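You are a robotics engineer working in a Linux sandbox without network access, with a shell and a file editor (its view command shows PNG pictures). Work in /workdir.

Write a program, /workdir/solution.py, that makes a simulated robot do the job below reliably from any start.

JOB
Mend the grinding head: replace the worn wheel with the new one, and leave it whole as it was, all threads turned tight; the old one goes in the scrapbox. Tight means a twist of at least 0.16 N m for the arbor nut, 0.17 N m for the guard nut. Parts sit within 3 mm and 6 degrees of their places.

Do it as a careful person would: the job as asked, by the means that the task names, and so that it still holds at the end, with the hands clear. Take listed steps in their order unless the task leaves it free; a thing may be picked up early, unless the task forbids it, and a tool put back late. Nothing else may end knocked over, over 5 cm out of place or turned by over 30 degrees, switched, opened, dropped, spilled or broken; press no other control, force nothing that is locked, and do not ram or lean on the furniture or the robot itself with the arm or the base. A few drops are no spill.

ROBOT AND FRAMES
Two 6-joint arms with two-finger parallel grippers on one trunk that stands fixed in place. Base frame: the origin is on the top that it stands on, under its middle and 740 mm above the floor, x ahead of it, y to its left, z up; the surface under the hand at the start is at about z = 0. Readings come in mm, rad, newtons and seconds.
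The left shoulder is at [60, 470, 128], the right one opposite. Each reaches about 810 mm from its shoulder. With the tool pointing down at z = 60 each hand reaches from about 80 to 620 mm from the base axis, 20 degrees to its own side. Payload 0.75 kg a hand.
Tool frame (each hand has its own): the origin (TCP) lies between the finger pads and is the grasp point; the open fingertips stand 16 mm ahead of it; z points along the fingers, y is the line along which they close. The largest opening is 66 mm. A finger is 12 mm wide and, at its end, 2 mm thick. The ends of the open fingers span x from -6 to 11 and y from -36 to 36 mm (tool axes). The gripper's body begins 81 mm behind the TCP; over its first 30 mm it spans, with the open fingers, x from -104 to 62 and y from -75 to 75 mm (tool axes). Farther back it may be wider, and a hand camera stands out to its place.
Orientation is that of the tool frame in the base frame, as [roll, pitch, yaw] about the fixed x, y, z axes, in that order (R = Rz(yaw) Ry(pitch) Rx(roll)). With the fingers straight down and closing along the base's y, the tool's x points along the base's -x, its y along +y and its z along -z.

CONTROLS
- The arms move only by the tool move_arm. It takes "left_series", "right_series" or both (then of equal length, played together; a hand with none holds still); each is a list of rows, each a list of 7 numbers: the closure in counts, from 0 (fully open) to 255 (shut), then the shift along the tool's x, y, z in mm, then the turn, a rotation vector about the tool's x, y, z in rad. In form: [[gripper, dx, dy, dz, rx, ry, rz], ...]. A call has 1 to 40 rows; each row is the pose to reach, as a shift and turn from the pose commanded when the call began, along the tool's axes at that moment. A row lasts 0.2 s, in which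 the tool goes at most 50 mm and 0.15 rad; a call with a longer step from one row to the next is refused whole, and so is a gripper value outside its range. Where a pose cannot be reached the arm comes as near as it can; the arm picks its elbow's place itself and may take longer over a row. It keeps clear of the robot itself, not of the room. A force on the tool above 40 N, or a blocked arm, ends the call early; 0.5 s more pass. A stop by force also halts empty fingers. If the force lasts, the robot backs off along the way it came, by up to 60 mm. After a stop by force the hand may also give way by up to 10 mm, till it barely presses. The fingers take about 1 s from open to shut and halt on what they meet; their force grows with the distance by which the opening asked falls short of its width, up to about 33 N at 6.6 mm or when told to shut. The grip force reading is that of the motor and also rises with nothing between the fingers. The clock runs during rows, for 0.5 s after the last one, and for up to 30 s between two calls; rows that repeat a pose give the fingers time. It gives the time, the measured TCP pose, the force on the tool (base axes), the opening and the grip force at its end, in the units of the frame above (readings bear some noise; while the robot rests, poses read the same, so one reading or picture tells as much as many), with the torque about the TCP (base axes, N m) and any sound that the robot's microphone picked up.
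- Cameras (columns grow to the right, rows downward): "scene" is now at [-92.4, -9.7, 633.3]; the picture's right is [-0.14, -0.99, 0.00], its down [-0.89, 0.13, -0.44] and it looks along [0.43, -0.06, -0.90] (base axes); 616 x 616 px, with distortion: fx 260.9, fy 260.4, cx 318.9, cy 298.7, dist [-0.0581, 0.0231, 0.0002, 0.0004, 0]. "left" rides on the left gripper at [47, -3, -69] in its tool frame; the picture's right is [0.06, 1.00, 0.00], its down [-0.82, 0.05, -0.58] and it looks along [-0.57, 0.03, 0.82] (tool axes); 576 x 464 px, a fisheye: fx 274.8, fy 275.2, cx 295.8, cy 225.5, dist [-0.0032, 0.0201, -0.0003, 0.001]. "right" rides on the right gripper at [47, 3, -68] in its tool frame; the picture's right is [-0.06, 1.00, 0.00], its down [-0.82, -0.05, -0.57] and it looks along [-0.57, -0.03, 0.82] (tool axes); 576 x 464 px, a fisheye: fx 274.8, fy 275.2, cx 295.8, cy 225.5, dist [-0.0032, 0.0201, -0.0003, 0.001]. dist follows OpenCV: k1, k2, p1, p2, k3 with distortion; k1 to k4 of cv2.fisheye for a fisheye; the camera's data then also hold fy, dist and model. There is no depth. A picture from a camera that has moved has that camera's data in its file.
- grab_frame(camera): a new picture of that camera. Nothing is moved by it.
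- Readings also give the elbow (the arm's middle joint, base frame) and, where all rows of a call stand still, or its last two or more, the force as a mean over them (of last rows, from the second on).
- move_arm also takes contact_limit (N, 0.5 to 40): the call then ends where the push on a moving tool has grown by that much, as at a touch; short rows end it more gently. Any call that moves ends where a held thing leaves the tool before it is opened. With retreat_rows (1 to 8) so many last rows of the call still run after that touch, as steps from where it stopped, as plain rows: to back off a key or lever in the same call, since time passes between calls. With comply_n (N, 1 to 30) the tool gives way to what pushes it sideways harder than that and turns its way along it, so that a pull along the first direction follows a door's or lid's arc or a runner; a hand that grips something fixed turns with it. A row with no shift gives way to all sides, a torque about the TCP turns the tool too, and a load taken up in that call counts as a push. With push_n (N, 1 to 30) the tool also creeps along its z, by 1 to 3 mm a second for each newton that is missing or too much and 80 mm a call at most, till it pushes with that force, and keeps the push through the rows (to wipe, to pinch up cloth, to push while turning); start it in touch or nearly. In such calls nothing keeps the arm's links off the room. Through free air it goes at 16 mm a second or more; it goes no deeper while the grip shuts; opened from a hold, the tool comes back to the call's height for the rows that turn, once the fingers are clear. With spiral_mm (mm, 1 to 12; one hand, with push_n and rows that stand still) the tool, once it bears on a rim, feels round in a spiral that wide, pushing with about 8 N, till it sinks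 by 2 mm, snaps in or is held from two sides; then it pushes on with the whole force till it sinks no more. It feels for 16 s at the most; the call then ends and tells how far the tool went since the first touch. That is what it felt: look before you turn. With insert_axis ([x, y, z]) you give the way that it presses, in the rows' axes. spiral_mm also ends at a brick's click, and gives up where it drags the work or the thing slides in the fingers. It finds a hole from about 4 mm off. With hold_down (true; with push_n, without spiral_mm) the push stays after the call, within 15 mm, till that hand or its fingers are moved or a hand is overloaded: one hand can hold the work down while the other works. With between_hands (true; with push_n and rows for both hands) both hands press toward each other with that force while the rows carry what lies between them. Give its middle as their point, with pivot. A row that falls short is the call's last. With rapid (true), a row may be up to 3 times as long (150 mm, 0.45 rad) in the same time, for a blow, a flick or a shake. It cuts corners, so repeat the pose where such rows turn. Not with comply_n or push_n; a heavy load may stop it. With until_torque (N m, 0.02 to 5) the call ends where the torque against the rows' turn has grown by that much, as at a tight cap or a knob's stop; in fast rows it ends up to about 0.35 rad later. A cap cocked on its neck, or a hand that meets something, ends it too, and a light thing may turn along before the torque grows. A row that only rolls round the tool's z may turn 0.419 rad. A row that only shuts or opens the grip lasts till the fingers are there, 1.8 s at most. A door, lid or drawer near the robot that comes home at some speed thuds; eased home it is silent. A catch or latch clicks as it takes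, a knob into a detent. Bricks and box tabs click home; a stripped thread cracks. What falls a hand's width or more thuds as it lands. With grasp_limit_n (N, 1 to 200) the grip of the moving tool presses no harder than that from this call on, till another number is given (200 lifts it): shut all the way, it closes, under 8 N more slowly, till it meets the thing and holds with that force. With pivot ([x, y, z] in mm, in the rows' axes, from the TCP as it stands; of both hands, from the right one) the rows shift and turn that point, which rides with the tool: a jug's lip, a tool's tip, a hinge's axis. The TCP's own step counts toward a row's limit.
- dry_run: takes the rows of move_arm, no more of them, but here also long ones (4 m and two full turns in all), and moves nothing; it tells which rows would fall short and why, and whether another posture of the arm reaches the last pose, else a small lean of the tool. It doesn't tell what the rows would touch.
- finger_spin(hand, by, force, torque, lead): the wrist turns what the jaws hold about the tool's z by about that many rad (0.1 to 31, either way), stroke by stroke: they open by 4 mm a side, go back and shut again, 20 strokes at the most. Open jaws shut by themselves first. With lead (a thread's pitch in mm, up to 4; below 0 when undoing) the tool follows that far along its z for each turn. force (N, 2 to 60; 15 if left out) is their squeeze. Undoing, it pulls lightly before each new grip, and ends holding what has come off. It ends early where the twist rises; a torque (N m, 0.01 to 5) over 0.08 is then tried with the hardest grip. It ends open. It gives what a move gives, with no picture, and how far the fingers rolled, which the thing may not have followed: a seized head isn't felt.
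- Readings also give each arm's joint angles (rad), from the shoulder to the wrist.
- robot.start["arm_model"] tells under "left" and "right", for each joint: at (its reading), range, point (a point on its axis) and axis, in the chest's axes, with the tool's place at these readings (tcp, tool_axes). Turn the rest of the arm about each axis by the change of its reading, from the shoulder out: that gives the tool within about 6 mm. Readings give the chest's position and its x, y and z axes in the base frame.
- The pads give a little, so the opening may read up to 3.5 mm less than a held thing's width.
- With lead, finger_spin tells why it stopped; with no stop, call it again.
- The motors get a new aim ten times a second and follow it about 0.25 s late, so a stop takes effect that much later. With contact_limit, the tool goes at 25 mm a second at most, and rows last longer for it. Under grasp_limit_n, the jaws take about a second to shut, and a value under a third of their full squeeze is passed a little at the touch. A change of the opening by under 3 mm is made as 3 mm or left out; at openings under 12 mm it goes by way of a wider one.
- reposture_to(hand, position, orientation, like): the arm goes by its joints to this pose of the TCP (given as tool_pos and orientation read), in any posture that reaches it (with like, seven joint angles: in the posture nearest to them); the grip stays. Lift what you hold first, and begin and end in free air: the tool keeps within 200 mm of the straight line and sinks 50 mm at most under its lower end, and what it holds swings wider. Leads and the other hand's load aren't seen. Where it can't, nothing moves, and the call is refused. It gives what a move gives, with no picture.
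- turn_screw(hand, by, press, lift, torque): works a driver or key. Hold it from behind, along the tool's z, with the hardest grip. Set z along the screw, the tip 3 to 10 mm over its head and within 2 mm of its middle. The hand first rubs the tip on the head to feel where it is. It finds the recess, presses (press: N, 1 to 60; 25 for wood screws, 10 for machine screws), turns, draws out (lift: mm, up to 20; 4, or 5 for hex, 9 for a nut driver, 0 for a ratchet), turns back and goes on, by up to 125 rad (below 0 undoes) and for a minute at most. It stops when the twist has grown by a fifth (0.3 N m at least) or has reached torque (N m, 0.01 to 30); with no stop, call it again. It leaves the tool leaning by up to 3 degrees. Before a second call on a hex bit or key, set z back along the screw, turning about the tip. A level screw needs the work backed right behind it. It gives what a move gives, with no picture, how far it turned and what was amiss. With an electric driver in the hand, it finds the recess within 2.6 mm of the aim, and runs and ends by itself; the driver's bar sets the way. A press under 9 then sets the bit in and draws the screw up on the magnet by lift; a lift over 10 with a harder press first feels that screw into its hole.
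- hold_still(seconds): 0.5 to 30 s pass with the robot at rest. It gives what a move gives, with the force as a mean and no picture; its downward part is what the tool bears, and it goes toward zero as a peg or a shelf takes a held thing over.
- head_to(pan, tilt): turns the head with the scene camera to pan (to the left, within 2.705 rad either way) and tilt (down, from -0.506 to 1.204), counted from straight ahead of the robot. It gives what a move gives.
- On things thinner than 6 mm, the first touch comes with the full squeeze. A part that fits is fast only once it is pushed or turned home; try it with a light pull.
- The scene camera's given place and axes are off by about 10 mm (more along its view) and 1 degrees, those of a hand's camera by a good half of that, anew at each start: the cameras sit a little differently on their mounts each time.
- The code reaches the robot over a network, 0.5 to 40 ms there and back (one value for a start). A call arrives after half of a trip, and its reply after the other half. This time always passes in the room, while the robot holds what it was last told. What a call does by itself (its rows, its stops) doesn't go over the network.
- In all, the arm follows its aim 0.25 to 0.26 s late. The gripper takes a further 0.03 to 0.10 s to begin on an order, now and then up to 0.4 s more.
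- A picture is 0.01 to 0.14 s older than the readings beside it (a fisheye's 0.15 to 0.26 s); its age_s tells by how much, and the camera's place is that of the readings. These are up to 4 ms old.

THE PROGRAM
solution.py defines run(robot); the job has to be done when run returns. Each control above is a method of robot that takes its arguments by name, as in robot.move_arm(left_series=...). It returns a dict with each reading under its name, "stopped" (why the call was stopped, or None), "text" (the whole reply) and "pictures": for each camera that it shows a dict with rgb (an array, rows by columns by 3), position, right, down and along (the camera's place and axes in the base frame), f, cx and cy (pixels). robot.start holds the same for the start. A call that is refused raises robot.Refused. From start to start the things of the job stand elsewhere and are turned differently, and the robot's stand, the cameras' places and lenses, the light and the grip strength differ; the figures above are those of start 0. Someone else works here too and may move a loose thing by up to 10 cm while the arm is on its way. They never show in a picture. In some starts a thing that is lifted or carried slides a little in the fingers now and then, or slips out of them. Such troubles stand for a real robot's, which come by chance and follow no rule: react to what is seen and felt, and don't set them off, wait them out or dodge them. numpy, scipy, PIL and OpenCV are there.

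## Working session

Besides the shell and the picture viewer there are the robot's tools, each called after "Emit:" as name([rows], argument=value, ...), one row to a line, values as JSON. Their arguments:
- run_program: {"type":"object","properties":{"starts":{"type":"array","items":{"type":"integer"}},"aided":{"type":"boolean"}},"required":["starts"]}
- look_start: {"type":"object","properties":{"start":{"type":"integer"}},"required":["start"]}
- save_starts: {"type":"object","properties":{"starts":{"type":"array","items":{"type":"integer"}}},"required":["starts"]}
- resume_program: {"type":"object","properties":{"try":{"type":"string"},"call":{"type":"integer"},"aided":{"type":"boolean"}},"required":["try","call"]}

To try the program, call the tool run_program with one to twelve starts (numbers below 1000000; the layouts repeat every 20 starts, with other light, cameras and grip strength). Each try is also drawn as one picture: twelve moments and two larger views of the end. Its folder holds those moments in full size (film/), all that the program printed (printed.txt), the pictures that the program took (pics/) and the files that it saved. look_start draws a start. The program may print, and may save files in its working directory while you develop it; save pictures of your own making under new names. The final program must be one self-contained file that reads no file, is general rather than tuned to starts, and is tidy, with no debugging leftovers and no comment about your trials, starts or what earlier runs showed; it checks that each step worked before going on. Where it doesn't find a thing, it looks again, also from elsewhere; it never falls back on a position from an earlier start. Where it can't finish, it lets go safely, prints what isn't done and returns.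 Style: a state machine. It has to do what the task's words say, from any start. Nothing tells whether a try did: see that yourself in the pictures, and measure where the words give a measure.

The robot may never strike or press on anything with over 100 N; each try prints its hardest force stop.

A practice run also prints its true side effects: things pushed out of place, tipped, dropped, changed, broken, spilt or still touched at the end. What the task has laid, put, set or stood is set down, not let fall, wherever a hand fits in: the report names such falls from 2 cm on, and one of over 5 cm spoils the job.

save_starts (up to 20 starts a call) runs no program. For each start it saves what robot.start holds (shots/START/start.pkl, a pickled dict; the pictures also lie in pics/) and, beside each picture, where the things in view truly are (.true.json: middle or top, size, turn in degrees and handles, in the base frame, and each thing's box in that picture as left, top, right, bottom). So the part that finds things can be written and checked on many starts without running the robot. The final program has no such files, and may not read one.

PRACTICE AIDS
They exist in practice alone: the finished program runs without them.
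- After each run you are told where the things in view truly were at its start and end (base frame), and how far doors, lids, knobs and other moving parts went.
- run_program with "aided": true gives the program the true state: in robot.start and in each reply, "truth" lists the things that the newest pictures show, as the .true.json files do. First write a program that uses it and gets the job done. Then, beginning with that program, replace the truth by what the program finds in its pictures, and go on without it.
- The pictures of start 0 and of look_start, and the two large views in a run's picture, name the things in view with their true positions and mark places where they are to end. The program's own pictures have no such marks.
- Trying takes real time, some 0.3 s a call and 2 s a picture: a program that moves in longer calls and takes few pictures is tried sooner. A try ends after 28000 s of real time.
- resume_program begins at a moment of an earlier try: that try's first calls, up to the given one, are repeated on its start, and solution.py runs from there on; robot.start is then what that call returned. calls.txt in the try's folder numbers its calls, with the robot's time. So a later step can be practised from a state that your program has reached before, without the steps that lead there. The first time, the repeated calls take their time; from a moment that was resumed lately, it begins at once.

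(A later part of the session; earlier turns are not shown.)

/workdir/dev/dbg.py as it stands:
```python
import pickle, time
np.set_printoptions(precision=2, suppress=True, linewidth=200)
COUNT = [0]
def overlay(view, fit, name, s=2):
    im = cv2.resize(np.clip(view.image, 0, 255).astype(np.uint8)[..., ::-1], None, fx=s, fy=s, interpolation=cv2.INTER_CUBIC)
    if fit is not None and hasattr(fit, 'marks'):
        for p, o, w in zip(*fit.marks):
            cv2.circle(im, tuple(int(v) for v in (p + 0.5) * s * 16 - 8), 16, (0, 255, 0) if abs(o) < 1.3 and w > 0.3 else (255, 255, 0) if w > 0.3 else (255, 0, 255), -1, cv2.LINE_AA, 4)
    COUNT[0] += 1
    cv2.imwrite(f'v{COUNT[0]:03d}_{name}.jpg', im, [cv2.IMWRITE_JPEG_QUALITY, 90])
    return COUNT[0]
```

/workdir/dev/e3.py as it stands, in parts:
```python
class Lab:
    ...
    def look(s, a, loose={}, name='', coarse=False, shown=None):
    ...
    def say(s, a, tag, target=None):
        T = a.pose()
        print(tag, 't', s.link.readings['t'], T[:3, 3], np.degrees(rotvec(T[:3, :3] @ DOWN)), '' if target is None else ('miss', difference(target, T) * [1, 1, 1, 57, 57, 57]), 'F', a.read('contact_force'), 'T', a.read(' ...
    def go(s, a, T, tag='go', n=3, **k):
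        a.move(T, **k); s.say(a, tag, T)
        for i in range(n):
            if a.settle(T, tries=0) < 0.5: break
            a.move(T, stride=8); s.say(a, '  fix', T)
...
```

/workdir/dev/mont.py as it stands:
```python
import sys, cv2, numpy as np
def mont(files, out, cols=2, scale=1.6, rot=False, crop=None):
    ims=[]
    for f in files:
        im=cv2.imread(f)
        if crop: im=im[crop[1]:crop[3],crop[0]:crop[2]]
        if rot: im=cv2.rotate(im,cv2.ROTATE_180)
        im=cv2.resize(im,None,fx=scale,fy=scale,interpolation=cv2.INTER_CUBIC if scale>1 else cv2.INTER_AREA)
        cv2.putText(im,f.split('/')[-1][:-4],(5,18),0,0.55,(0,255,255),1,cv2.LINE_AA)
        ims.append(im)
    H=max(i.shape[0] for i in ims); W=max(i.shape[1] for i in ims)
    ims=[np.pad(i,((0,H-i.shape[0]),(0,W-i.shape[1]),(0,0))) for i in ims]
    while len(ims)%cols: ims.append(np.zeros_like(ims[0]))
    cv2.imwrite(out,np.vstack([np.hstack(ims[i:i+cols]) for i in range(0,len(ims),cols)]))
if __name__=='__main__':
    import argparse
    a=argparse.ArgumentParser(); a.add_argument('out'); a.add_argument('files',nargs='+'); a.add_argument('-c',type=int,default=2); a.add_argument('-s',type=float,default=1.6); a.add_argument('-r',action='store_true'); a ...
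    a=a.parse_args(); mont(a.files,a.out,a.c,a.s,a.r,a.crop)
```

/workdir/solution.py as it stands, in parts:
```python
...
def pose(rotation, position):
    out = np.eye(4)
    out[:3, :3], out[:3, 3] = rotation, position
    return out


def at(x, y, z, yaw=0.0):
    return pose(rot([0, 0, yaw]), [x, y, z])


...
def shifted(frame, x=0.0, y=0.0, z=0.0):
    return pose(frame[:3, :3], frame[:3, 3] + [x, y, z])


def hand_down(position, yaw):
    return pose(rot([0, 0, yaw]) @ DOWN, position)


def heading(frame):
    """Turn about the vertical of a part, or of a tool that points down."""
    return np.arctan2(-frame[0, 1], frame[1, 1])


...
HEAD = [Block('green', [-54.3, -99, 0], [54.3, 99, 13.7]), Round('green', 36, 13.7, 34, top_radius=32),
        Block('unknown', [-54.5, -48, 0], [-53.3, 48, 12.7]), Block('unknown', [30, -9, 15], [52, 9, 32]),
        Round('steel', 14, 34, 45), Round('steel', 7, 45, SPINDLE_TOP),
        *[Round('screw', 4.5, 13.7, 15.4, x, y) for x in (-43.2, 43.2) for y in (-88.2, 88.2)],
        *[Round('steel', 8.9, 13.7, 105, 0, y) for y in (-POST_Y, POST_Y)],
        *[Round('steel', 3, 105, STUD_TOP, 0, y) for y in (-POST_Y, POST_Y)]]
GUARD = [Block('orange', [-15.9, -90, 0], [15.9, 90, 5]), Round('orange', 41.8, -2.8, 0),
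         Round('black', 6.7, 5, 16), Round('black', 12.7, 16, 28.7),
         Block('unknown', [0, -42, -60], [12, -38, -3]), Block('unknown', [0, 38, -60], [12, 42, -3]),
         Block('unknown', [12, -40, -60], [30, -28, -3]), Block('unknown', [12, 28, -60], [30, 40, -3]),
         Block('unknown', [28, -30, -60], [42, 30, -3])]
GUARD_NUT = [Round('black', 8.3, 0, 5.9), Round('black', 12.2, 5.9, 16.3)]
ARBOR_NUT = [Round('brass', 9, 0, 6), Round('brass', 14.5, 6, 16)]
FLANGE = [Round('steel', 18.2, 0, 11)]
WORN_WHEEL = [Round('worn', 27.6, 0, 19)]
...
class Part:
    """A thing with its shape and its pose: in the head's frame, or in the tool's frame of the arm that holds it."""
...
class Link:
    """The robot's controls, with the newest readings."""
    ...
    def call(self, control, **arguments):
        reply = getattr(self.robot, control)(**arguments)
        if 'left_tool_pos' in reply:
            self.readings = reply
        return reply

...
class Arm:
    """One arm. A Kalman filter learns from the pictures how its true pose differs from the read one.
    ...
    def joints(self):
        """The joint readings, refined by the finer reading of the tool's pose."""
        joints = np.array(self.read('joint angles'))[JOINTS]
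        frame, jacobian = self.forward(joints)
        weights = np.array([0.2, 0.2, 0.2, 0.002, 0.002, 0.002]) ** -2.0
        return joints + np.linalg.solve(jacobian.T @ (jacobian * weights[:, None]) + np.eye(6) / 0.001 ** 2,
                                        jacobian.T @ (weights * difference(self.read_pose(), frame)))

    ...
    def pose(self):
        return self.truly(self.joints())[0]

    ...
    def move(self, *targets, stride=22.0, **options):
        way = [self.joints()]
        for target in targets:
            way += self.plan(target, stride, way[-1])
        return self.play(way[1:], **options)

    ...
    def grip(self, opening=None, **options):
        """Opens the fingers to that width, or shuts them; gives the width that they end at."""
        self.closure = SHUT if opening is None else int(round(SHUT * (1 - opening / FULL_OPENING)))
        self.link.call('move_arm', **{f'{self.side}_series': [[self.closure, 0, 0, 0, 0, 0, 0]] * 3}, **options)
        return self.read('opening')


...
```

```bash
cd /workdir && cat runs/005_start0/printed.txt | cut -c1-300 | sed -n 3,110p | sed 's/ lead \[.*\]//' | sed "s/\['stopped.*//"
```

```text
go t 4.9 [-11.03  40.35 185.48] [0.45 0.51 0.2 ] ('miss', array([ 1.03, -0.35,  4.52, -0.45, -0.51, -0.2 ])) F [-0.4, -0.7, 0.9] T [0.08, 0.06, 0.01] open 65.9 0.1 None
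 look 1 first left shift [-0.71 -0.45  0.93 -3.84 -0.39  3.73] {'head': '54/88', 'guard': '113/113', 'nl': '33/42', 'nr': '46/48'} {}
go t 8.7 [  0.06  73.99 152.61] [ -0.08   0.21 -45.93] ('miss', array([-0.06,  0.01,  2.39, -0.01, -0.22,  0.09])) F [0.2, -3.5, -0.9] T [0.02, -0.03, 0.0] open 65.9 0.1 None
  fix t 9.6 [ -0.26  73.73 154.5 ] [  0.02  -0.01 -45.96] ('miss', array([ 0.26,  0.27,  0.5 , -0.01,  0.01,  0.12])) F [1.1, -0.5, -1.5] T [-0.02, 0.0, 0.0] open 65.9 0.0 None
 look 2 second left shift [-0.78 -2.03  1.02  0.03  0.23  0.16] {'head': '78/97', 'guard': '50/61', 'nl': '43/43', 'ww': '12/13'} {}
go t 12.9 [ -1.39  74.91 127.32] [  0.06   0.12 -45.86] ('miss', array([ 1.39, -0.91,  1.68, -0.1 , -0.08,  0.02])) F [-0.4, 0.1, 5.6] T [0.17, -0.05, 0.0] open 40.0 0.0 None
  fix t 13.8 [ -0.46  74.79 127.41] [  0.07   0.17 -45.75] ('miss', array([ 0.46, -0.79,  1.59, -0.13, -0.12, -0.09])) F [-1.8, 3.1, -1.3] T [-0.08, -0.04, 0.01] open 40.0 0.1 None
  fix t 14.8 [ -0.03  73.88 128.98] [  0.06   0.12 -46.01] ('miss', array([ 0.03,  0.12,  0.02, -0.1 , -0.08,  0.18])) F [-1.4, 2.7, -1.1] T [-0.06, 0.0, 0.01] open 40.0 0.0 None
spin {'by': -25, 'force': 20, 'lead': -1.0} t 89.3 [  0.21  74.47 128.27] [ 0.62  0.42 91.78]  F [2.3, -2.4, 0.6] T [0.07, 0.1, 0.0] open 35.4 0.0 None
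    ['fingers rolled: -15.027', 'strokes: 7'] 
 look 3 spun left shift [ 0.34 -1.46  0.33 -0.23 -0.07 -0.07] {'head': '59/61', 'guard': '37/48', 'nl': '48/49'} {'nl': array([ -0.01,  73.95, 112.64,   0.06,  -0.02,  -0.  ])}
spin {'by': -25, 'force': 20, 'lead': -1.0} t 164.5 [  0.19  75.02 130.31] [ 1.65  0.26 89.1 ]  F [0.8, -0.9, 1.1] T [0.05, 0.11, 0.01] open 35.5 0.0 None
    ['fingers rolled: -15.708', 'strokes: 6'] 
 look 4 spun left shift [ 0.01 -0.26  0.07 -0.05 -0.06 -0.01] {'head': '61/64', 'guard': '34/44', 'nl': '48/49'} {'nl': array([ -0.  ,  73.99, 115.18,   0.08,  -0.05,  -0.  ])}
spin {'by': -25, 'force': 20, 'lead': -1.0} t 237.4 [  0.83  74.79 135.7 ] [ 2.23  0.57 86.53]  F [1.9, -2.2, 0.7] T [0.08, 0.08, -0.04] open 35.5 0.1 None
    ['fingers rolled: -15.708', 'strokes: 6'] 
 look 5 spun left shift [ 0.12 -0.13  0.04 -0.03 -0.02  0.01] {'head': '62/67', 'guard': '35/44', 'nl': '48/48'} {'nl': array([ -0.15,  74.06, 116.17,   0.1 ,  -0.04,  -0.  ])}
spin {'by': -25, 'force': 20, 'lead': -1.0} t 311.2 [  0.84  73.21 141.5 ] [ 2.16 -0.03 84.58]  F [0.8, -1.5, 0.2] T [0.05, 0.12, 0.0] open 35.5 0.0 None
    ['fingers rolled: -15.708', 'strokes: 6'] 
 look 6 spun left shift [-0.05 -0.02  0.06  0.   -0.02 -0.03] {'head': '62/71', 'guard': '42/49', 'nl': '46/46'} {'nl': array([ -0.2 ,  74.29, 116.09,   0.11,  -0.04,  -0.  ])}
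spin {'by': -25, 'force': 20, 'lead': -1.0} t 387.5 [  0.61  73.82 149.98] [ 2.55 -0.29 93.06]  F [0.1, 0.7, -0.5] T [-0.1, -0.04, 0.03] open 36.5 0.1 None
    ['fingers rolled: -15.882', 'strokes: 6'] 
 look 7 spun left shift [ 0.11 -0.15 -0.01 -0.03  0.03 -0.01] {'head': '62/66', 'guard': '42/51', 'nl': '42/42'} {'nl': array([ -0.43,  74.26, 115.77,   0.12,  -0.05,  -0.  ])}
go t 389.3 [  1.01  73.39 176.28] [ 2.7  -0.32 93.19] ('miss', array([-0.53,  0.35, -1.26, -0.09, -0.04, -0.1 ])) F [0.9, -0.4, -2.9] T [-0.04, -0.06, 0.04] open 0.0 22.9 None
 look 8 up left shift [-0.02 -0.12  0.31 -0.06  0.   -0.04] {'head': '66/76', 'guard': '49/57', 'nl': '30/30'} {}
go t 396.2 [-19.12 190.54 164.83] [ -0.4   -0.46 -45.95] ('miss', array([-0.88, -0.54, -4.83,  0.53,  0.25,  0.11])) F [2.6, -3.0, 1.0] T [-0.05, -0.04, -0.01] open 0.0 22.8 None
 look 9 over left shift [ 1.05  0.4   0.8  -0.17  0.11  0.11] {'head': '45/87', 'guard': '7/25', 'nr': '22/22'} {}
go t 398.2 [-20.97 190.17  44.76] [ -0.17  -0.08 -45.83] ('miss', array([ 0.97, -0.17,  0.24,  0.18,  0.01, -0.  ])) F [0.6, -1.1, 1.8] T [0.1, 0.07, -0.01] open 0.0 22.7 None
go t 399.9 [-19.86 191.79  26.67] [ -0.03   0.1  -45.55] ('miss', array([-0.14, -1.79,  0.33, -0.01, -0.1 , -0.28])) F [1.4, -0.2, 2.2] T [0.03, 0.13, 0.0] open 0.0 22.7 None
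go t 403.0 [-17.16 191.28  81.98] [  0.18  -0.59 -45.72] ('miss', array([-2.84, -1.28, -1.98,  0.07,  0.59, -0.11])) F [0.4, -0.9, -3.4] T [-0.09, -0.06, 0.05] open 49.9 0.0 None
 look 10 put left shift [ 0.17 -0.08  0.21 -0.02 -0.   -0.05] {'head': '45/52', 'guard': '5/5'} {}
go t 404.8 [-18.63 191.14 172.83] [  0.01   0.01 -45.36] ('miss', array([-1.37, -1.14, -2.83, -0.01, -0.01, -0.48])) F [0.3, -0.3, -1.8] T [-0.02, -0.1, 0.02] open 49.9 0.1 None
go t 407.5 [  9.32  74.38 148.07] [ 0.16  0.04 -0.41] ('miss', array([ 0.68, -0.38,  1.93, -0.16, -0.04,  0.41])) F [-1.5, 3.0, -1.0] T [-0.07, -0.06, 0.01] open 49.9 0.0 None
 look 11 stud left shift [ 0.32 -0.42  0.01  0.06 -0.05  0.16] {'head': '82/137', 'guard': '102/122', 'nr': '31/36', 'ww': '8/9'} {}
go t 410.2 [ -1.05 250.63 202.71] [ 0.07 -0.18  0.05] ('miss', array([ 1.05, -0.63, -2.71, -0.07,  0.18, -0.05])) F [2.2, -1.1, 0.2] T [-0.09, -0.09, 0.02] open 49.9 0.0 None
go t 412.9 [ -8.14 -97.1  180.96] [-0.51  0.73 -0.33] ('miss', array([-1.86, -2.9 ,  9.04,  0.5 , -0.72,  0.33])) F [-1.9, -5.1, -2.3] T [0.09, -0.06, 0.01] open 65.9 0.1 None
 look 12 first right shift [-0.65 -0.34  2.93 -1.66 -2.05  0.56] {'head': '93/156', 'guard': '108/121', 'nr': '39/39', 'ww': '9/14'} {}
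go t 416.8 [ -1.11 -71.39 145.72] [-0.51  1.09 46.11] ('miss', array([ 1.11, -2.61,  9.28,  0.87, -0.78, -0.28])) F [-1.7, -6.1, -1.1] T [0.0, -0.02, -0.04] open 65.9 0.0 None
  fix t 417.9 [ -0.11 -71.93 144.94] [-0.74  0.88 46.  ] ('miss', array([ 0.11, -2.07, 10.06,  0.99, -0.51, -0.16])) F [1.7, 4.6, 0.9] T [0.01, 0.03, -0.03] open 65.9 0.0 None
 look 13 second right shift [0.83 0.35 0.93 0.09 0.11 0.14] {'head': '107/113', 'guard': '55/56', 'nr': '43/43', 'ww': '5/10'} {}
go t 420.8 [ -0.58 -72.99 128.13] [-0.18  0.29 45.96] ('miss', array([ 0.58, -1.01,  0.87,  0.26, -0.19, -0.12])) F [2.6, 5.9, 0.6] T [-0.08, 0.06, 0.03] open 40.0 0.0 None
  fix t 421.7 [ -0.76 -74.79 128.87] [ 0.04 -0.14 45.73] ('miss', array([ 0.76,  0.79,  0.13, -0.09,  0.11,  0.1 ])) F [2.6, 6.3, 1.4] T [-0.11, 0.09, 0.02] open 40.0 0.0 None
  fix t 422.6 [ -0.49 -74.22 129.96] [ 0.16 -0.26 45.73] ('miss', array([ 0.49,  0.22, -0.96, -0.24,  0.17,  0.11])) F [-1.3, -3.8, -0.9] T [0.09, 0.01, -0.04] open 40.0 0.1 None
[1.17 0.52 1.15 0.03 1.46 0.34]
wound t 424.3 [ -0.16 -74.26 132.57] [  0.17  -0.09 -88.62]  F [-1.9, -3.0, -0.8] T [0.07, -0.02, 0.01] open 40.0 0.1 None
[1.17 0.52 1.14 0.03 1.47 2.68]
shut t 425.9 [ -0.37 -74.52 133.14] [ -0.08   0.09 -89.29]  F [-3.4, -4.8, -0.1] T [0.17, -0.25, 0.01] open 22.9 32.8 None
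rolled t 429.2 [ -0.67 -74.29 133.66] [  -0.29   -0.   -140.37]  F [-3.5, -4.3, 1.8] T [-0.31, -0.12, -0.02] open 22.9 32.4 None
[ 1.16  0.52  1.13  0.03  1.47 -2.7 ]
back t 433.9 [  0.49 -73.81 133.43] [  0.14  -0.07 -88.67]  F [-2.0, -4.6, -1.1] T [0.1, -0.03, 0.02] open 33.9 0.0 None
shut t 435.2 [ -0.33 -73.21 133.39] [  0.07   0.29 -89.13]  F [-0.8, -0.7, 3.8] T [-0.11, -0.1, -0.01] open 22.6 32.8 None
rolled t 438.6 [  0.43 -73.64 134.01] [   0.11    0.06 -140.41]  F [-1.2, -1.1, 1.6] T [-0.23, -0.05, -0.02] open 22.4 32.7 None
[ 1.16  0.52  1.13  0.03  1.47 -2.7 ]
back t 443.2 [  0.56 -73.69 133.44] [  0.12   0.02 -88.73]  F [0.0, -0.2, 0.1] T [-0.08, 0.04, -0.03] open 34.4 0.2 None
 look 14 rolled right shift [ 0.11 -0.06 -0.14  0.03 -0.02 -0.02] {'head': '8/56', 'guard': '3/38', 'nr': '30/47'} {'nr': array([ -0.48, -74.17, 112.07,  -0.02,  -0.04,  -0.  ])}
shut t 444.6 [ -0.58 -73.55 133.68] [ -0.     0.14 -89.08]  F [-2.9, -5.6, -0.9] T [0.18, 0.03, 0.0] open 22.2 32.5 None
rolled t 447.9 [  0.4  -73.91 134.45] [  -0.06    0.01 -140.92]  F [-0.9, -3.1, -2.7] T [-0.2, -0.16, -0.02] open 22.2 32.7 None
[ 1.16  0.52  1.13  0.03  1.48 -2.69]
back t 452.5 [  0.65 -73.53 134.15] [  0.08   0.01 -88.55]  F [0.3, -0.6, -0.2] T [0.03, -0.02, 0.02] open 34.2 0.2 None
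shut t 453.8 [ -0.55 -73.28 134.24] [  0.03   0.03 -89.24]  F [-1.9, -2.3, -0.1] T [0.14, 0.03, 0.04] open 22.6 32.9 None
rolled t 457.1 [  0.66 -73.57 134.86] [  -0.      0.09 -140.96]  F [-0.1, 1.6, 4.0] T [-0.27, -0.01, -0.02] open 22.2 33.1 None
[ 1.16  0.52  1.13  0.03  1.48 -2.69]
back t 461.7 [  0.84 -73.45 134.52] [  0.14   0.05 -88.59]  F [1.1, 2.1, 1.0] T [-0.07, 0.0, -0.05] open 34.2 0.0 None
 look 15 rolled right shift [-0.01 -0.01  0.09 -0.1  -0.    0.02] {'head': '11/56', 'guard': '4/40', 'nr': '30/46'} {'nr': array([ -0.69, -74.67, 113.8 ,  -0.02,  -0.07,   0.  ])}
shut t 463.3 [ -0.26 -73.69 134.48] [ -0.18   0.04 -89.14]  F [-3.2, -2.8, 0.4] T [0.14, -0.11, 0.01] open 22.9 33.5 None
rolled t 466.8 [  0.28 -74.01 135.12] [  -0.24   -0.22 -140.65]  F [0.4, 0.8, 2.9] T [-0.24, -0.04, -0.01] open 22.9 33.0 None
[ 1.16  0.52  1.12  0.03  1.48 -2.69]
back t 471.4 [  0.5  -73.53 135.42] [ -0.12  -0.09 -88.86]  F [-1.3, -0.4, 0.2] T [-0.11, 0.02, -0.01] open 33.9 0.0 None
shut t 472.7 [ -0.28 -72.76 135.2 ] [  0.03   0.08 -89.41]  F [0.3, 0.2, 2.2] T [-0.06, 0.06, 0.02] open 22.4 32.3 None
rolled t 476.0 [  0.91 -73.6  135.72] [   0.1     0.01 -140.83]  F [0.6, 3.1, -1.9] T [-0.21, -0.17, -0.04] open 22.4 33.5 None
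[ 1.16  0.52  1.13  0.03  1.48 -2.69]
back t 480.8 [  0.41 -74.68 135.65] [ -0.25  -0.16 -88.8 ]  F [-1.8, -3.7, -2.4] T [0.1, -0.06, -0.01] open 34.4 0.0 None
 look 16 rolled right shift [ 0.07 -0.2  -0.07 -0.03 -0.   -0.01] {'head': '9/58', 'guard': '6/36', 'nr': '29/46'} {'nr': array([ -0.91, -75.45, 115.73,   0.03,  -0.15,   0.  ])}
shut t 482.2 [ -0.28 -74.08 135.63] [ -0.3   -0.18 -89.41]  F [-1.5, -3.7, -0.1] T [0.04, 0.04, -0.02] open 22.2 33.1 None
rolled t 485.5 [ -0.08 -74.12 136.37] [  -0.28   -0.22 -140.74]  F [-0.9, -0.6, 0.5] T [-0.2, -0.15, 0.03] open 22.2 32.5 None
[ 1.17  0.52  1.12  0.03  1.48 -2.69]
back t 490.1 [  0.19 -73.73 136.58] [ -0.16  -0.1  -88.44]  F [0.4, -0.1, -0.7] T [-0.04, 0.04, 0.01] open 34.2 0.0 None
shut t 491.4 [ -0.44 -73.62 136.59] [ -0.21  -0.02 -89.03]  F [1.2, 1.8, 4.6] T [-0.11, 0.02, 0.0] open 22.6 33.4 None
rolled t 494.8 [  0.73 -73.74 138.08] [  -0.26   -0.06 -140.88]  F [-0.4, -0.1, 0.7] T [-0.07, 0.03, -0.02] open 22.6 32.5 None
[ 1.16  0.52  1.12  0.03  1.49 -2.69]
back t 499.4 [  1.1  -73.51 137.98] [ -0.01  -0.09 -88.71]  F [-0.9, -2.0, -1.2] T [0.08, -0.06, -0.02] open 33.4 0.1 None
 look 17 rolled right shift [-0.04  0.08  0.06  0.02  0.01 -0.01] {'head': '9/60', 'guard': '7/41', 'nr': '32/45'} {'nr': array([ -0.63, -74.93, 116.11,  -0.04,  -0.13,  -0.  ])}
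shut t 500.8 [  0.17 -73.45 138.31] [ -0.12  -0.08 -89.34]  F [-2.8, -2.4, -1.3] T [0.13, 0.0, 0.03] open 22.9 33.0 None
rolled t 504.2 [  1.06 -73.55 139.08] [  -0.07    0.01 -140.3 ]  F [-1.0, -1.1, -0.1] T [-0.06, 0.01, -0.02] open 22.9 32.8 None
[ 1.16  0.52  1.11  0.03  1.49 -2.7 ]
back t 508.9 [  1.29 -73.9  138.4 ] [ -0.01  -0.16 -89.18]  F [-1.5, -3.1, -2.2] T [0.08, -0.04, -0.01] open 33.9 0.2 None
shut t 510.2 [  0.13 -73.35 138.35] [ -0.16   0.16 -89.2 ]  F [-0.7, 0.2, -0.1] T [-0.07, -0.04, 0.03] open 22.6 33.3 None
rolled t 513.5 [  0.43 -73.95 138.89] [  -0.25   -0.21 -140.65]  F [-0.9, -0.7, -0.9] T [-0.06, -0.02, 0.0] open 22.6 33.2 None
[ 1.16  0.52  1.11  0.03  1.49 -2.69]
back t 518.1 [  0.76 -74.   138.99] [ -0.17  -0.13 -88.77]  F [-1.1, -2.4, -1.7] T [0.0, 0.05, 0.03] open 33.6 0.2 None
 look 18 rolled right shift [-0.02  0.01 -0.05 -0.   -0.   -0.02] {'head': '9/60', 'guard': '5/40', 'nr': '33/46'} {'nr': array([ -0.72, -74.91, 116.28,  -0.07,  -0.18,  -0.  ])}
shut t 519.5 [  0.07 -73.5  139.17] [ -0.16  -0.12 -89.2 ]  F [-1.4, -1.0, 0.0] T [-0.06, 0.04, -0.01] open 22.2 32.9 None
rolled t 522.8 [  0.87 -73.68 139.7 ] [  -0.2    -0.15 -140.78]  F [-1.1, 0.7, 1.0] T [-0.05, -0.02, 0.0] open 22.2 32.2 None
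[ 1.16  0.52  1.11  0.03  1.5  -2.69]
back t 527.4 [  1.11 -74.15 139.85] [ -0.22  -0.13 -88.73]  F [-1.0, -1.9, -1.1] T [-0.01, 0.04, -0.01] open 34.2 0.1 None
shut t 528.9 [  0.25 -73.52 139.97] [ -0.21  -0.1  -89.33]  F [-2.4, -1.8, 0.1] T [0.03, 0.03, -0.01] open 22.6 33.0 None
rolled t 532.2 [  0.37 -74.05 140.29] [  -0.35   -0.31 -140.73]  F [0.1, 0.3, -0.1] T [-0.05, 0.04, -0.04] open 22.6 32.7 None
[ 1.16  0.52  1.11  0.03  1.5  -2.69]
back t 537.0 [  0.35 -74.05 141.19] [ -0.37  -0.08 -89.17]  F [0.3, -0.4, 0.0] T [-0.1, 0.04, -0.02] open 33.4 0.1 None
 look 19 rolled right shift [ 0.37 -0.09  0.06  0.1  -0.06 -0.07] {'head': '49/60', 'guard': '27/39', 'nr': '36/49'} {'nr': array([ -0.36, -74.96, 116.07,  -0.07,  -0.13,  -0.  ])}
shut t 538.4 [  0.36 -73.03 141.  ] [ -0.17   0.17 -89.42]  F [0.2, 2.5, 3.3] T [-0.09, 0.05, 0.0] open 22.9 32.3 None
rolled t 541.7 [  1.13 -73.86 141.59] [  -0.51    0.13 -140.65]  F [-2.4, -0.7, -0.6] T [0.01, -0.02, -0.01] open 22.9 32.7 None
[ 1.16  0.52  1.1   0.03  1.5  -2.69]
back t 546.4 [  1.64 -73.74 141.09] [ -0.19   0.15 -89.08]  F [1.4, 3.0, 1.6] T [-0.08, 0.08, 0.03] open 33.9 0.1 None
shut t 547.7 [  0.02 -73.03 140.57] [ -0.17   0.15 -89.17]  F [0.1, 1.6, 1.7] T [-0.04, 0.04, -0.03] open 22.4 33.1 None
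rolled t 551.0 [  1.12 -73.93 141.85] [  -0.46   -0.01 -140.73]  F [-0.6, -0.6, -0.7] T [-0.05, 0.04, -0.01] open 22.4 32.8 None
[ 1.16  0.52  1.1   0.03  1.51 -2.69]
back t 555.7 [  1.52 -73.65 142.33] [ -0.19   0.06 -88.53]  F [0.1, -0.7, -1.1] T [0.0, 0.01, 0.01] open 34.4 0.2 None
```

```bash
cd /workdir && cat >> dev/e3.py <<'EOF'
    def roll(s, a, by, lift=0.0, step=0.41, **k):
        n = int(np.ceil(abs(by) / step))
        rows = [[a.closure, 0, 0, -lift * (i + 1) / n, 0, 0, by * (i + 1) / n] for i in range(n)]
        return s.link.call('move_arm', **{f'{a.side}_series': rows}, **k)
    def save(s, name):
        d = dict(base=s.base, arms={h: {k: v for k, v in a.__dict__.items() if k not in ('link', 'load')} for h, a in s.arms.items()}, parts={p.name: p.pose for p in s.parts}, count=COUNT[0])
        pickle.dump(d, open(f'ck_{name}.pkl', 'wb')); print('CHECKPOINT', name, s.link.readings['t'])
    @classmethod
    def load(cls, robot, path):
        d = pickle.load(open(path, 'rb')); s = cls.__new__(cls); s.link = Link(robot); s.robot = robot; s.base = d['base']; s.arms = {}
        for h, k in d['arms'].items():
            a = Arm.__new__(Arm); a.__dict__.update(k); a.link = s.link; a.load = None; s.arms[h] = a
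        s.head = Part('head', HEAD, at(0, 0, 0)); s.guard = Part('guard', GUARD, at(0, 0, 105))
        s.nl = Part('nl', GUARD_NUT, at(0, 74, 110)); s.nr = Part('nr', GUARD_NUT, at(0, -74, 110))
        s.an = Part('an', ARBOR_NUT, at(0, 0, 75)); s.fl = Part('fl', FLANGE, at(0, 0, 64)); s.ww = Part('ww', WORN_WHEEL, at(0, 0, 45))
        s.parts = [p for p in (s.head, s.guard, s.nl, s.nr, s.an, s.fl, s.ww) if p.name in d['parts']]
        for p in s.parts: p.pose = d['parts'][p.name]
        COUNT[0] = d['count']
        return s
EOF
cat > dev/x3.py <<'EOF'
def undo(s, a, nut, y, yaw, park):
    s.go(a, hand_down([0, y, 155], yaw), n=1); s.look(a, name='second')
    a.grip(40)
    s.roll(a, 2.7 - a.joints()[5]); yaw = heading(a.pose())
    s.go(a, hand_down([0, y, 129], yaw), stride=5, n=3)
    for i in range(8):
        a.grip()
        if i == 0:
            for k in range(5):
                s.roll(a, -0.02); s.say(a, 'break'); 
        s.roll(a, -2.7 - a.joints()[5], 0.86)
        if i < 7: a.grip(34); s.roll(a, 5.4)
    s.say(a, 'rolled')
    s.go(a, shifted(a.pose(), z=25), stride=5, n=0); s.look(a, name='up')
    s.go(a, hand_down([*park[:2], 160], 0), n=0); s.look(a, name='over')
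    s.go(a, hand_down([*park[:2], park[2] + 35], 0), n=0)
    s.go(a, hand_down([*park[:2], park[2] + 19], 0), n=1, stride=4)
    a.grip(50); s.go(a, hand_down([*park[:2], 60], 0), n=0); nut.pose = at(*park); s.look(a, {nut: [3, 3, 1, .01, .01, .01]}, name='put')
    s.go(a, hand_down([*park[:2], 170], 0), n=0)
def run(robot):
    s = Lab(robot); L, R = s.arms['left'], s.arms['right']
    R.move(hand_down([0, -300, 260], 0))
    s.go(L, hand_down([-10, 40, 190], 0), n=0); s.look(L, name='first', coarse=True)
    undo(s, L, s.nl, 74, -0.8, [-20, 190, 10])
    s.go(L, hand_down([10, 74, 150], 0), n=0); s.look(L, name='stud')
    s.go(L, hand_down([0, 250, 200], 0), n=0)
    s.go(R, hand_down([-10, -100, 190], 0), n=0); s.look(R, name='first', coarse=True)
    undo(s, R, s.nr, -74, 0.8, [20, -150, 0])
    s.go(R, hand_down([0, -300, 260], 0), n=0)
    s.go(L, hand_down([90, 250, 150], 0), n=0); s.look(L, name='rest')
    s.go(L, hand_down([0, 0, 165], 0), n=1); s.look(L, name='guard'); L.grip(40)
    s.go(L, hand_down([0, 0, 132], 0), n=3, stride=5); L.grip(); s.say(L, 'shut'); s.look(L, name='held')
    s.save('guard')
    for z in (140, 150, 160):
        s.go(L, hand_down([0, 0, z], 0), n=0, stride=4); s.look(L, {s.guard: [2, 2, 10, .05, .05, .05]}, name='lift')
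    s.save('lifted')
EOF
cat src/[a-d]_*.py dev/dbg.py dev/e3.py dev/x3.py > solution.py
cat > dev/pr.sh <<'EOF'
#!/bin/bash
sed 's/ lead \[.*\]//; s/array(//g; s/  */ /g; s/\[ /[/g; s/ None$//' "$1" | cut -c1-${2:-260}
EOF
chmod +x dev/pr.sh
```

```text
(no output)
```

Emit:
run_program(starts=[0], aided=true)

```text
start 0: the program ran to its end; ended at 209 s after 137 calls; force stops 1, the hardest at 40 N; side effects: wheel guard is still touched; picture: runs/006_start0/film.png
truly, at the start (base frame, mm): wheel guard middle [255.0, 65.0, 90.0], turned -90.0 degrees; new wheel middle [133.0, -8.0, 10.0], turned 102.0 degrees; guard nut middle [255.0, 139.0, 118.0], turned -90.0 degrees; guard nut middle [255.0, -9.0, 118.0], turned -90.0 degrees; worn wheel middle [255.0, 65.0, 55.0], turned -90.0 degrees; scrapbox top [221.0, -203.0, 4.0], turned -104.0 degrees; guard rest middle [341.0, 315.0, 42.0], turned -90.0 degrees; guard board middle [305.0, 315.0, 9.0], turned -90.0 degrees; scrapbox middle [221.0, -203.0, 18.0], turned -104.0 degrees; wheel change leaflet middle [560.0, 46.0, 133.0], turned -91.0 degrees
truly, at the end (base frame, mm): wheel guard middle [255.0, 65.0, 91.0], turned -90.0 degrees; new wheel middle [133.0, -8.0, 10.0], turned 102.0 degrees; outer flange middle [255.0, 65.0, 70.0], turned -90.0 degrees; guard nut middle [255.0, 139.0, 119.0], turned -69.0 degrees; guard nut middle [280.0, -81.0, 9.0], turned -7.0 degrees; worn wheel middle [255.0, 65.0, 55.0], turned -90.0 degrees; scrapbox top [221.0, -203.0, 4.0], turned -104.0 degrees; scrapbox middle [221.0, -203.0, 18.0], turned -104.0 degrees; guard rest middle [341.0, 315.0, 42.0], turned -90.0 degrees; guard board middle [305.0, 315.0, 9.0], turned -90.0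 degrees; wheel change leaflet middle [560.0, 46.0, 133.0], turned -91.0 degrees
1 -0.06 -0.11  0.12  0.09] {'head': '109/161', 'guard': '127/136', 'nl': '0/44', 'nr': '13/14'} {}
go t 200.1 [  0.24   0.4  134.2 ] [ 0.19  0.27 -0.14] ('miss', array([-0.24, -0.4 , -2.2 , -0.19, -0.27,  0.14])) F [2.2, -4.4, -0.6] T [0.08, 0.01, 0.0] open 40.6 0.1 lead [ -0. -16.   9.  -0.  -4.   1.] None
  fix t 201.0 [ -0.36  -0.43 131.77] [-0.08  0.12  0.27] ('miss', array([ 0.36,  0.43,  0.23,  0.08, -0.12, -0.26])) F [2.5, -3.6, 0.4] T [0.06, 0.1, 0.0] open 40.6 0.0 lead [  2. -16.   9.  -2.  -3.  -0.] None
  fix t 201.9 [ -0.4    0.53 130.56] [ 0.12 -0.03  0.04] ('miss', array([ 0.4 , -0.53,  1.44, -0.12,  0.03, -0.04])) F [2.4, -4.2, -0.7] T [-0.04, -0.03, 0.01] open 40.6 0.1 lead [  1. -16.   4.  -1.   4.  -4.] None
  fix t 202.8 [ -0.42  -0.04 132.51] [-0.02 -0.03 -0.34] ('miss', array([ 0.42,  0.04, -0.51,  0.02,  0.03,  0.33])) F [-0.3, -0.9, -2.8] T [-0.04, -0.05, 0.0] open 40.6 0.1 lead [ -2. -14.  -9.   2.   3.   1.] None
shut t 204.3 [ -0.57  -0.24 132.85] [-0.11  0.03 -0.3 ]  F [-0.6, 1.5, -4.0] T [-0.33, -0.04, 0.03] open 25.1 33.1 lead [ -2. -14.  -9.   2.   3.   1.] None
 look 14 held left shift [-0.03 -0.15 -0.    0.    0.07  0.06] {'head': '90/150', 'guard': '104/112', 'nl': '0/45', 'nr': '7/8'} {}
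CHECKPOINT guard 204.3
go t 205.6 [ -0.68   0.29 133.47] [ 0.18  0.16 -0.19] ('miss', array([ 0.68, -0.29,  6.53, -0.18, -0.16,  0.19])) F [-0.1, -3.2, -21.1] T [-0.32, 0.0, -0.04] open 25.3 32.9 lead [ -2. -16.  -9.  -2.   4.   4.] None
 look 15 lift left shift [ 0.06  0.12 -0.02 -0.    0.01 -0.01] {'head': '98/151', 'guard': '103/113', 'nl': '0/45', 'nr': '7/12'} {'guard': array([  0.1 ,   0.23, 105.63,  -0.31,   0.12,   0.31])}
go t 207.4 [ -0.65   0.17 140.09] [1.65 0.78 0.13] ('miss', array([ 0.65, -0.17,  9.91, -1.64, -0.78, -0.13])) F [-2.0, -1.4, -31.7] T [-0.49, 0.02, 0.02] open 25.4 33.1 lead [ -2. -16.  -3.  -2.  -4.   0.] None
 look 16 lift left shift [-0.   -0.01  0.03  0.01 -0.03  0.01] {'head': '104/161', 'guard': '110/117', 'nl': '0/45', 'nr': '0/6'} {'guard': array([  0.11,   0.28, 106.01,  -0.36,   0.12,   0.24])}
go t 209.2 [ -0.67  -0.33 148.21] [ 1.79  0.89 -0.07] ('miss', array([ 0.67,  0.33, 11.79, -1.78, -0.89,  0.07])) F [0.7, -4.6, -21.7] T [-0.03, 0.17, 0.0] open 25.1 33.0 lead [ -2. -16.  -4.  -2.  -4.  -4.] None
 look 17 lift left shift [0.21 0.07 0.11 0.02 0.05 0.03] {'head': '103/161', 'guard': '111/122', 'nl': '0/45'} {'guard': array([  0.1 ,   0.21, 105.88,  -0.2 ,   0.02,   0.17])}
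CHECKPOINT lifted 209.2
```

```bash
cd /workdir && dev/pr.sh runs/006_start0/printed.txt | sed -n 4,70p; python3 dev/mont.py view/m.png runs/006_start0/v003_up.jpg runs/006_start0/v006_stud.jpg runs/006_start0/v009_up.jpg runs/006_start0/v011_put.jpg -c 2 -s 0.55
```

```text
 look 1 first left shift [-0.25 -0.95 1.61 -3.83 -0.34 3.8 ] {'head': '54/88', 'guard': '110/112', 'nl': '36/42', 'nr': '43/48'} {}
go t 8.5 [-0.69 73.99 151.78] [0.09 0.43 -45.8 ] ('miss', [0.69, 0.01, 3.22, -0.25, -0.35, -0.04])) F [1.0, -4.7, -0.4] T [0.1, 0.03, -0.01] open 65.9 0.1
 fix t 9.4 [0.5 73.75 154.96] [-0.01 -0.1 -46.05] ('miss', [-0.5 , 0.25, 0.04, 0.05, 0.08, 0.21])) F [0.9, -0.2, -2.2] T [-0.07, -0.04, 0.02] open 65.9 0.0
 look 2 second left shift [-1.14 -1.36 0.95 -0.04 0.21 0.14] {'head': '81/98', 'guard': '49/59', 'nl': '44/44', 'ww': '13/14'} {}
go t 14.6 [-0.45 75.74 127.03] [0.33 -0.52 174.13] ('miss', [0.45, -1.74, 1.97, -0.35, -0.2 , 0.93])) F [-0.8, 0.7, 8.1] T [-0.02, 0.0, -0.08] open 39.8 0.1
 fix t 15.5 [-0.07 73.61 128.99] [-0.03 0.08 174.92] ('miss', [0.07, 0.39, 0.01, 0.05, 0.01, 0.14])) F [-1.1, 2.6, -0.9] T [0.04, 0.0, -0.03] open 40.0 0.0
break t 17.7 [0.21 74.61 129.34] [-0.03 -0.42 175.11] F [-1.7, 6.2, 2.4] T [-0.04, 0.11, -0.2] open 22.7 33.0
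break t 18.4 [0.2 74.62 129.33] [-0.05 -0.43 176.07] F [-1.8, 6.8, 3.8] T [0.24, 0.17, -0.21] open 22.7 33.4
break t 19.1 [0.2 74.62 129.33] [-0.07 -0.44 177.39] F [-1.6, 6.9, 4.7] T [0.23, 0.11, -0.24] open 22.7 33.5
break t 19.8 [0.18 74.67 129.33] [-0.07 -0.44 178.69] F [-0.8, 5.1, 6.1] T [0.29, 0.16, -0.19] open 22.7 32.9
break t 20.5 [0.19 74.67 129.33] [0.09 0.44 -179.81] F [-1.9, 7.1, 4.8] T [0.22, 0.18, -0.19] open 22.7 32.8
rolled t 51.1 [0.88 71.2 130.8 ] [-2.36 -3.16 120.91] F [6.8, 5.0, -0.1] T [-0.24, 0.22, -0.03] open 22.2 32.8
go t 52.7 [-9.64 65.89 153.83] [-1.46 -2.98 120.13] ('miss', [10.52, 5.3 , 1.96, -0.26, -0.72, 0.76])) F [1.1, 0.8, -1.9] T [-0.09, -0.05, -0.01] open 0.0 25.7 stopped in row 6 (left hand): the held thing left the tool; the commanded pose is now the measured o
 look 3 up left shift [0.54 -1.84 0.61 -0.1 -0.19 -0.12] {'head': '67/71', 'guard': '56/72', 'nl': '22/22'} {}
go t 64.1 [-20.6 191.51 160.67] [0.08 -0.25 0.37] ('miss', [0.6 , -1.51, -0.67, -0.08, 0.24, -0.36])) F [1.6, -2.6, 1.0] T [-0.03, 0.0, 0.0] open 0.0 25.7
 look 4 over left shift [0.5 -0.07 -0.25 -0.06 -0.3 0.13] {'head': '80/114', 'guard': '66/75', 'nl': '38/46', 'fl': '17/18', 'ww': '21/23'} {}
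go t 66.1 [-20.45 191.22 44.79] [0.25 0.3 -0.17] ('miss', [0.45, -1.22, 0.21, -0.25, -0.29, 0.17])) F [1.6, -0.4, 2.2] T [0.08, 0.05, 0.01] open 0.0 26.2
go t 67.6 [-20.82 190.02 27.36] [0.02 -0.26 0.14] ('miss', [0.82, -0.02, 1.64, -0.02, 0.26, -0.14])) F [0.9, 0.7, 1.3] T [0.07, 0.1, 0.0] open 0.0 25.7
 fix t 68.5 [-19.6 189.44 28.68] [-0.18 -0.2 -0.25] ('miss', [-0.4 , 0.56, 0.32, 0.17, 0.2 , 0.25])) F [-1.6, 1.1, -0.5] T [-0.07, -0.07, 0.01] open 0.0 25.4
go t 71.5 [-20.61 189.61 62.06] [-0.17 -0.04 0.38] ('miss', [0.61, 0.39, -2.06, 0.17, 0.04, -0.38])) F [0.5, 0.6, -2.1] T [-0.05, -0.03, 0.0] open 49.6 0.0
 look 5 put left shift [-0.36 0.57 1.18 -0.04 0.1 -0.08] {'head': '64/100', 'nl': '0/44', 'ww': '3/4'} {'nl': [-19.99, 190. , 10. , 0. , 0. , -0. ])}
go t 73.3 [-20.93 191.19 172.45] [-0.07 -0.33 -0.09] ('miss', [0.93, -1.19, -2.45, 0.07, 0.32, 0.09])) F [0.3, 0.9, -2.3] T [-0.1, -0.04, 0.05] open 49.6 0.0
go t 75.2 [9.65 73.33 148.52] [0.3 0.31 -0.06] ('miss', [0.35, 0.67, 1.48, -0.3 , -0.31, 0.06])) F [-1.8, 3.2, -0.7] T [-0.1, -0.09, 0.0] open 49.6 0.1
 look 6 stud left shift [0.29 -0.4 -0.51 -0.04 0.04 0.03] {'head': '84/136', 'guard': '104/121', 'nl': '0/43', 'nr': '31/36', 'ww': '6/8'} {}
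go t 77.8 [-1.98 249.67 200.31] [0.02 -0.28 -0.11] ('miss', [1.98, 0.33, -0.31, -0.02, 0.28, 0.11])) F [2.8, -2.5, -0.7] T [-0.04, -0.07, 0.02] open 49.6 0.1
go t 80.5 [-7.92 -99.22 182.22] [-0.73 0.7 -0.34] ('miss', [-2.08, -0.78, 7.78, 0.72, -0.7 , 0.34])) F [-1.2, -4.7, -1.9] T [0.12, -0.04, 0.01] open 65.9 0.0
 look 7 first right shift [0.21 -0.94 3.16 -1.6 -2.11 0.52] {'head': '104/156', 'guard': '112/120', 'nr': '38/38', 'ww': '10/14'} {}
go t 84.3 [-1.37 -71.39 146.65] [-0.38 0.97 46.23] ('miss', [1.37, -2.61, 8.35, 0.71, -0.72, -0.39])) F [-2.8, -4.8, -1.3] T [-0.07, -0.01, 0.01] open 65.9 0.1
 fix t 85.5 [0.57 -71.7 146.3 ] [-0.5 0.67 46.03] ('miss', [-0.57, -2.3 , 8.7 , 0.7 , -0.41, -0.19])) F [2.1, 5.5, 1.9] T [-0.04, 0.08, -0.03] open 65.9 0.0
 look 8 second right shift [0. 0.57 0.18 0.06 0.2 0.17] {'head': '103/115', 'guard': '60/62', 'nr': '41/41', 'ww': '11/13'} {}
go t 90.3 [-0.9 -73.17 126.39] [-0.78 -0.25 -89.74] ('miss', [0.9 , -0.83, 2.61, 0.65, -0.33, 0.46])) F [2.6, 5.9, 1.2] T [-0.1, 0.09, -0.02] open 40.0 0.0
 fix t 91.2 [-1.12 -73.77 128.09] [0.21 0.15 -89.74] ('miss', [1.12, -0.23, 0.91, -0.22, 0.04, 0.46])) F [1.9, 5.9, 1.2] T [-0.09, 0.02, -0.04] open 40.0 0.1
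 fix t 92.1 [1.04 -73.59 129.72] [0.5 0.06 -89.15] ('miss', [-1.04, -0.41, -0.72, -0.36, 0.28, -0.13])) F [-2.6, -3.0, -1.4] T [0.05, -0.01, -0.02] open 40.0 0.1
 fix t 93.0 [0.82 -73.45 129.7 ] [0.48 0.13 -89.15] ('miss', [-0.82, -0.55, -0.7 , -0.39, 0.22, -0.12])) F [0.5, -0.3, 1.1] T [0.05, -0.04, 0.0] open 40.0 0.0
break t 95.2 [-0.6 -74.68 129.88] [-0.1 -0.1 -89.06] F [-1.8, -5.3, 0.7] T [0.18, 0.09, -0.1] open 22.9 33.1
break t 95.9 [-0.46 -74.64 129.88] [-0.11 0.01 -88.23] F [0.6, -1.0, 1.8] T [-0.18, -0.02, -0.24] open 22.9 33.2
break t 96.6 [-0.47 -74.56 129.89] [-0.1 0.02 -87.43] F [-1.9, -5.8, 0.1] T [0.15, 0.0, -0.21] open 22.9 32.7
break t 97.3 [-0.59 -74.52 129.98] [-0.12 -0.11 -86.07] F [-2.6, -5.7, -0.5] T [0.11, 0.01, -0.2] open 22.7 33.2
break t 98.0 [-0.52 -74.46 129.99] [-0.09 -0.12 -84.68] F [1.5, 0.8, 7.0] T [-0.2, 0.09, -0.2] open 22.7 33.0
rolled t 166.5 [0.06 -73.51 134.55] [-0.22 -0.09 -140.96] F [1.2, 1.0, 0.7] T [-0.01, -0.06, -0.02] open 22.7 33.1
go t 168.2 [-0.34 -73.66 161.13] [-0.46 -0.22 -140.32] ('miss', [0.4 , 0.16, -1.58, 0.15, -0.14, -0.63])) F [-0.6, -0.5, -1.9] T [0.1, -0.08, 0.0] open 22.7 33.1
 look 9 up right shift [0.51 -0.94 -0.36 -0.36 -0.14 -0.15] {'head': '36/69', 'guard': '79/98', 'nr': '0/33'} {}
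go t 178.8 [20.28 -151.61 162.54] [0.36 -0.01 0.54] ('miss', [-0.28, 1.61, -2.54, -0.36, 0.01, -0.54])) F [2.5, 4.9, 0.5] T [-0.12, 0.05, 0.02] open 22.7 32.8
 look 10 over right shift [0.73 1.18 0.18 0.06 -0.14 -0.04] {'head': '100/130', 'guard': '63/69', 'nr': '0/35', 'fl': '0/1', 'ww': '10/12'} {}
go t 180.8 [20.32 -152.28 39.94] [0.38 -0.18 -0.22] ('miss', [-0.32, 2.28, -4.94, -0.37, 0.17, 0.22])) F [0.2, 1.5, 1.5] T [-0.09, 0.08, -0.02] open 22.7 32.8
go t 182.7 [21.93 -148.7 35.91] [1.55 -0.73 0.48] ('miss', [-1.93, -1.3 , -16.91, -1.54, 0.72, -0.48])) F [-3.8, -15.5, 24.4] T [2.44, 0.24, 0.45] open 22.7 32.7
 fix t 184.2 [23.11 -146.84 35.74] [2.06 -1.05 0.77] ('miss', [-3.11, -3.16, -16.74, -2.05, 1.04, -0.77])) F [0.0, -0.4, 2.2] T [0.12, 0.05, -0.01] open 22.7 33.2 stopped in row 4 (right hand): the force on the tool passed its limit at 40 N (the readings are f
go t 186.8 [19.94 -151.44 55.76] [-0.23 0.09 0.07] ('miss', [0.06, 1.44, 4.24, 0.23, -0.09, -0.07])) F [-1.0, 0.1, -3.0] T [0.1, -0.01, -0.03] open 49.8 0.0
 look 11 put right shift [0.17 0.58 0.5 0.09 -0.06 0.08] {'head': '87/110', 'nr': '44/44'} {'nr': [24.85, -146.53, -0.01, -0.05, 0.02, -0. ])}
go t 188.8 [19.39 -150.03 171.46] [-0.25 0.05 -0.29] ('miss', [0.61, 0.03, -1.46, 0.25, -0.05, 0.29])) F [-0.6, 0.8, -1.7] T [0.08, -0.06, -0.01] open 49.8 0.0
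go t 191.1 [-2.36 -300.8 265.64] [0.41 -0.2 -0.39] ('miss', [2.36, 0.8 , -5.64, -0.41, 0.2 , 0.39])) F [1.6, 2.9, 1.6] T [0.11, -0.11, -0.02] open 49.8 0.0
go t 192.8 [91.14 246.64 146.28] [0.33 0.47 -0.02] ('miss', [-1.14, 3.36, 3.72, -0.32, -0.47, 0.02])) F [-2.8, 1.3, -0.8] T [0.04, 0.09, 0.02] open 49.6 0.1
 look 12 rest left shift [-0.32 -0.04 -0.05 0.02 -0.04 0.01] {'head': '32/58'} {}
go t 196.0 [3.9 -0.25 159.27] [0.63 0.46 0.15] ('miss', [-3.9 , 0.25, 5.73, -0.62, -0.46, -0.15])) F [-2.4, 5.0, -1.6] T [-0.06, -0.06, 0.0] open 49.6 0.1
 fix t 196.9 [1.32 -0.96 158.14] [0.73 0.51 0.07] ('miss', [-1.32, 0.96, 6.86, -0.72, -0.5 , -0.07])) F [2.0, -4.5, 0.5] T [0.07, 0.03, -0.01] open 49.6 0.1
 look 13 guard left shift [-1.39 -0.71 -0.06 -0.11 0.12 0.09] {'head': '109/161', 'guard': '127/136', 'nl': '0/44', 'nr': '13/14'} {}
go t 200.1 [0.24 0.4 134.2 ] [0.19 0.27 -0.14] ('miss', [-0.24, -0.4 , -2.2 , -0.19, -0.27, 0.14])) F [2.2, -4.4, -0.6] T [0.08, 0.01, 0.0] open 40.6 0.1
 fix t 201.0 [-0.36 -0.43 131.77] [-0.08 0.12 0.27] ('miss', [0.36, 0.43, 0.23, 0.08, -0.12, -0.26])) F [2.5, -3.6, 0.4] T [0.06, 0.1, 0.0] open 40.6 0.0
 fix t 201.9 [-0.4 0.53 130.56] [0.12 -0.03 0.04] ('miss', [0.4 , -0.53, 1.44, -0.12, 0.03, -0.04])) F [2.4, -4.2, -0.7] T [-0.04, -0.03, 0.01] open 40.6 0.1
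 fix t 202.8 [-0.42 -0.04 132.51] [-0.02 -0.03 -0.34] ('miss', [0.42, 0.04, -0.51, 0.02, 0.03, 0.33])) F [-0.3, -0.9, -2.8] T [-0.04, -0.05, 0.0] open 40.6 0.1
shut t 204.3 [-0.57 -0.24 132.85] [-0.11 0.03 -0.3 ] F [-0.6, 1.5, -4.0] T [-0.33, -0.04, 0.03] open 25.1 33.1
 look 14 held left shift [-0.03 -0.15 -0. 0. 0.07 0.06] {'head': '90/150', 'guard': '104/112', 'nl': '0/45', 'nr': '7/8'} {}
CHECKPOINT guard 204.3
go t 205.6 [-0.68 0.29 133.47] [0.18 0.16 -0.19] ('miss', [0.68, -0.29, 6.53, -0.18, -0.16, 0.19])) F [-0.1, -3.2, -21.1] T [-0.32, 0.0, -0.04] open 25.3 32.9
 look 15 lift left shift [0.06 0.12 -0.02 -0. 0.01 -0.01] {'head': '98/151', 'guard': '103/113', 'nl': '0/45', 'nr': '7/12'} {'guard': [0.1 , 0.23, 105.63, -0.31, 0.12, 0.31])}
go t 207.4 [-0.65 0.17 140.09] [1.65 0.78 0.13] ('miss', [0.65, -0.17, 9.91, -1.64, -0.78, -0.13])) F [-2.0, -1.4, -31.7] T [-0.49, 0.02, 0.02] open 25.4 33.1
 look 16 lift left shift [-0. -0.01 0.03 0.01 -0.03 0.01] {'head': '104/161', 'guard': '110/117', 'nl': '0/45', 'nr': '0/6'} {'guard': [0.11, 0.28, 106.01, -0.36, 0.12, 0.24])}
```

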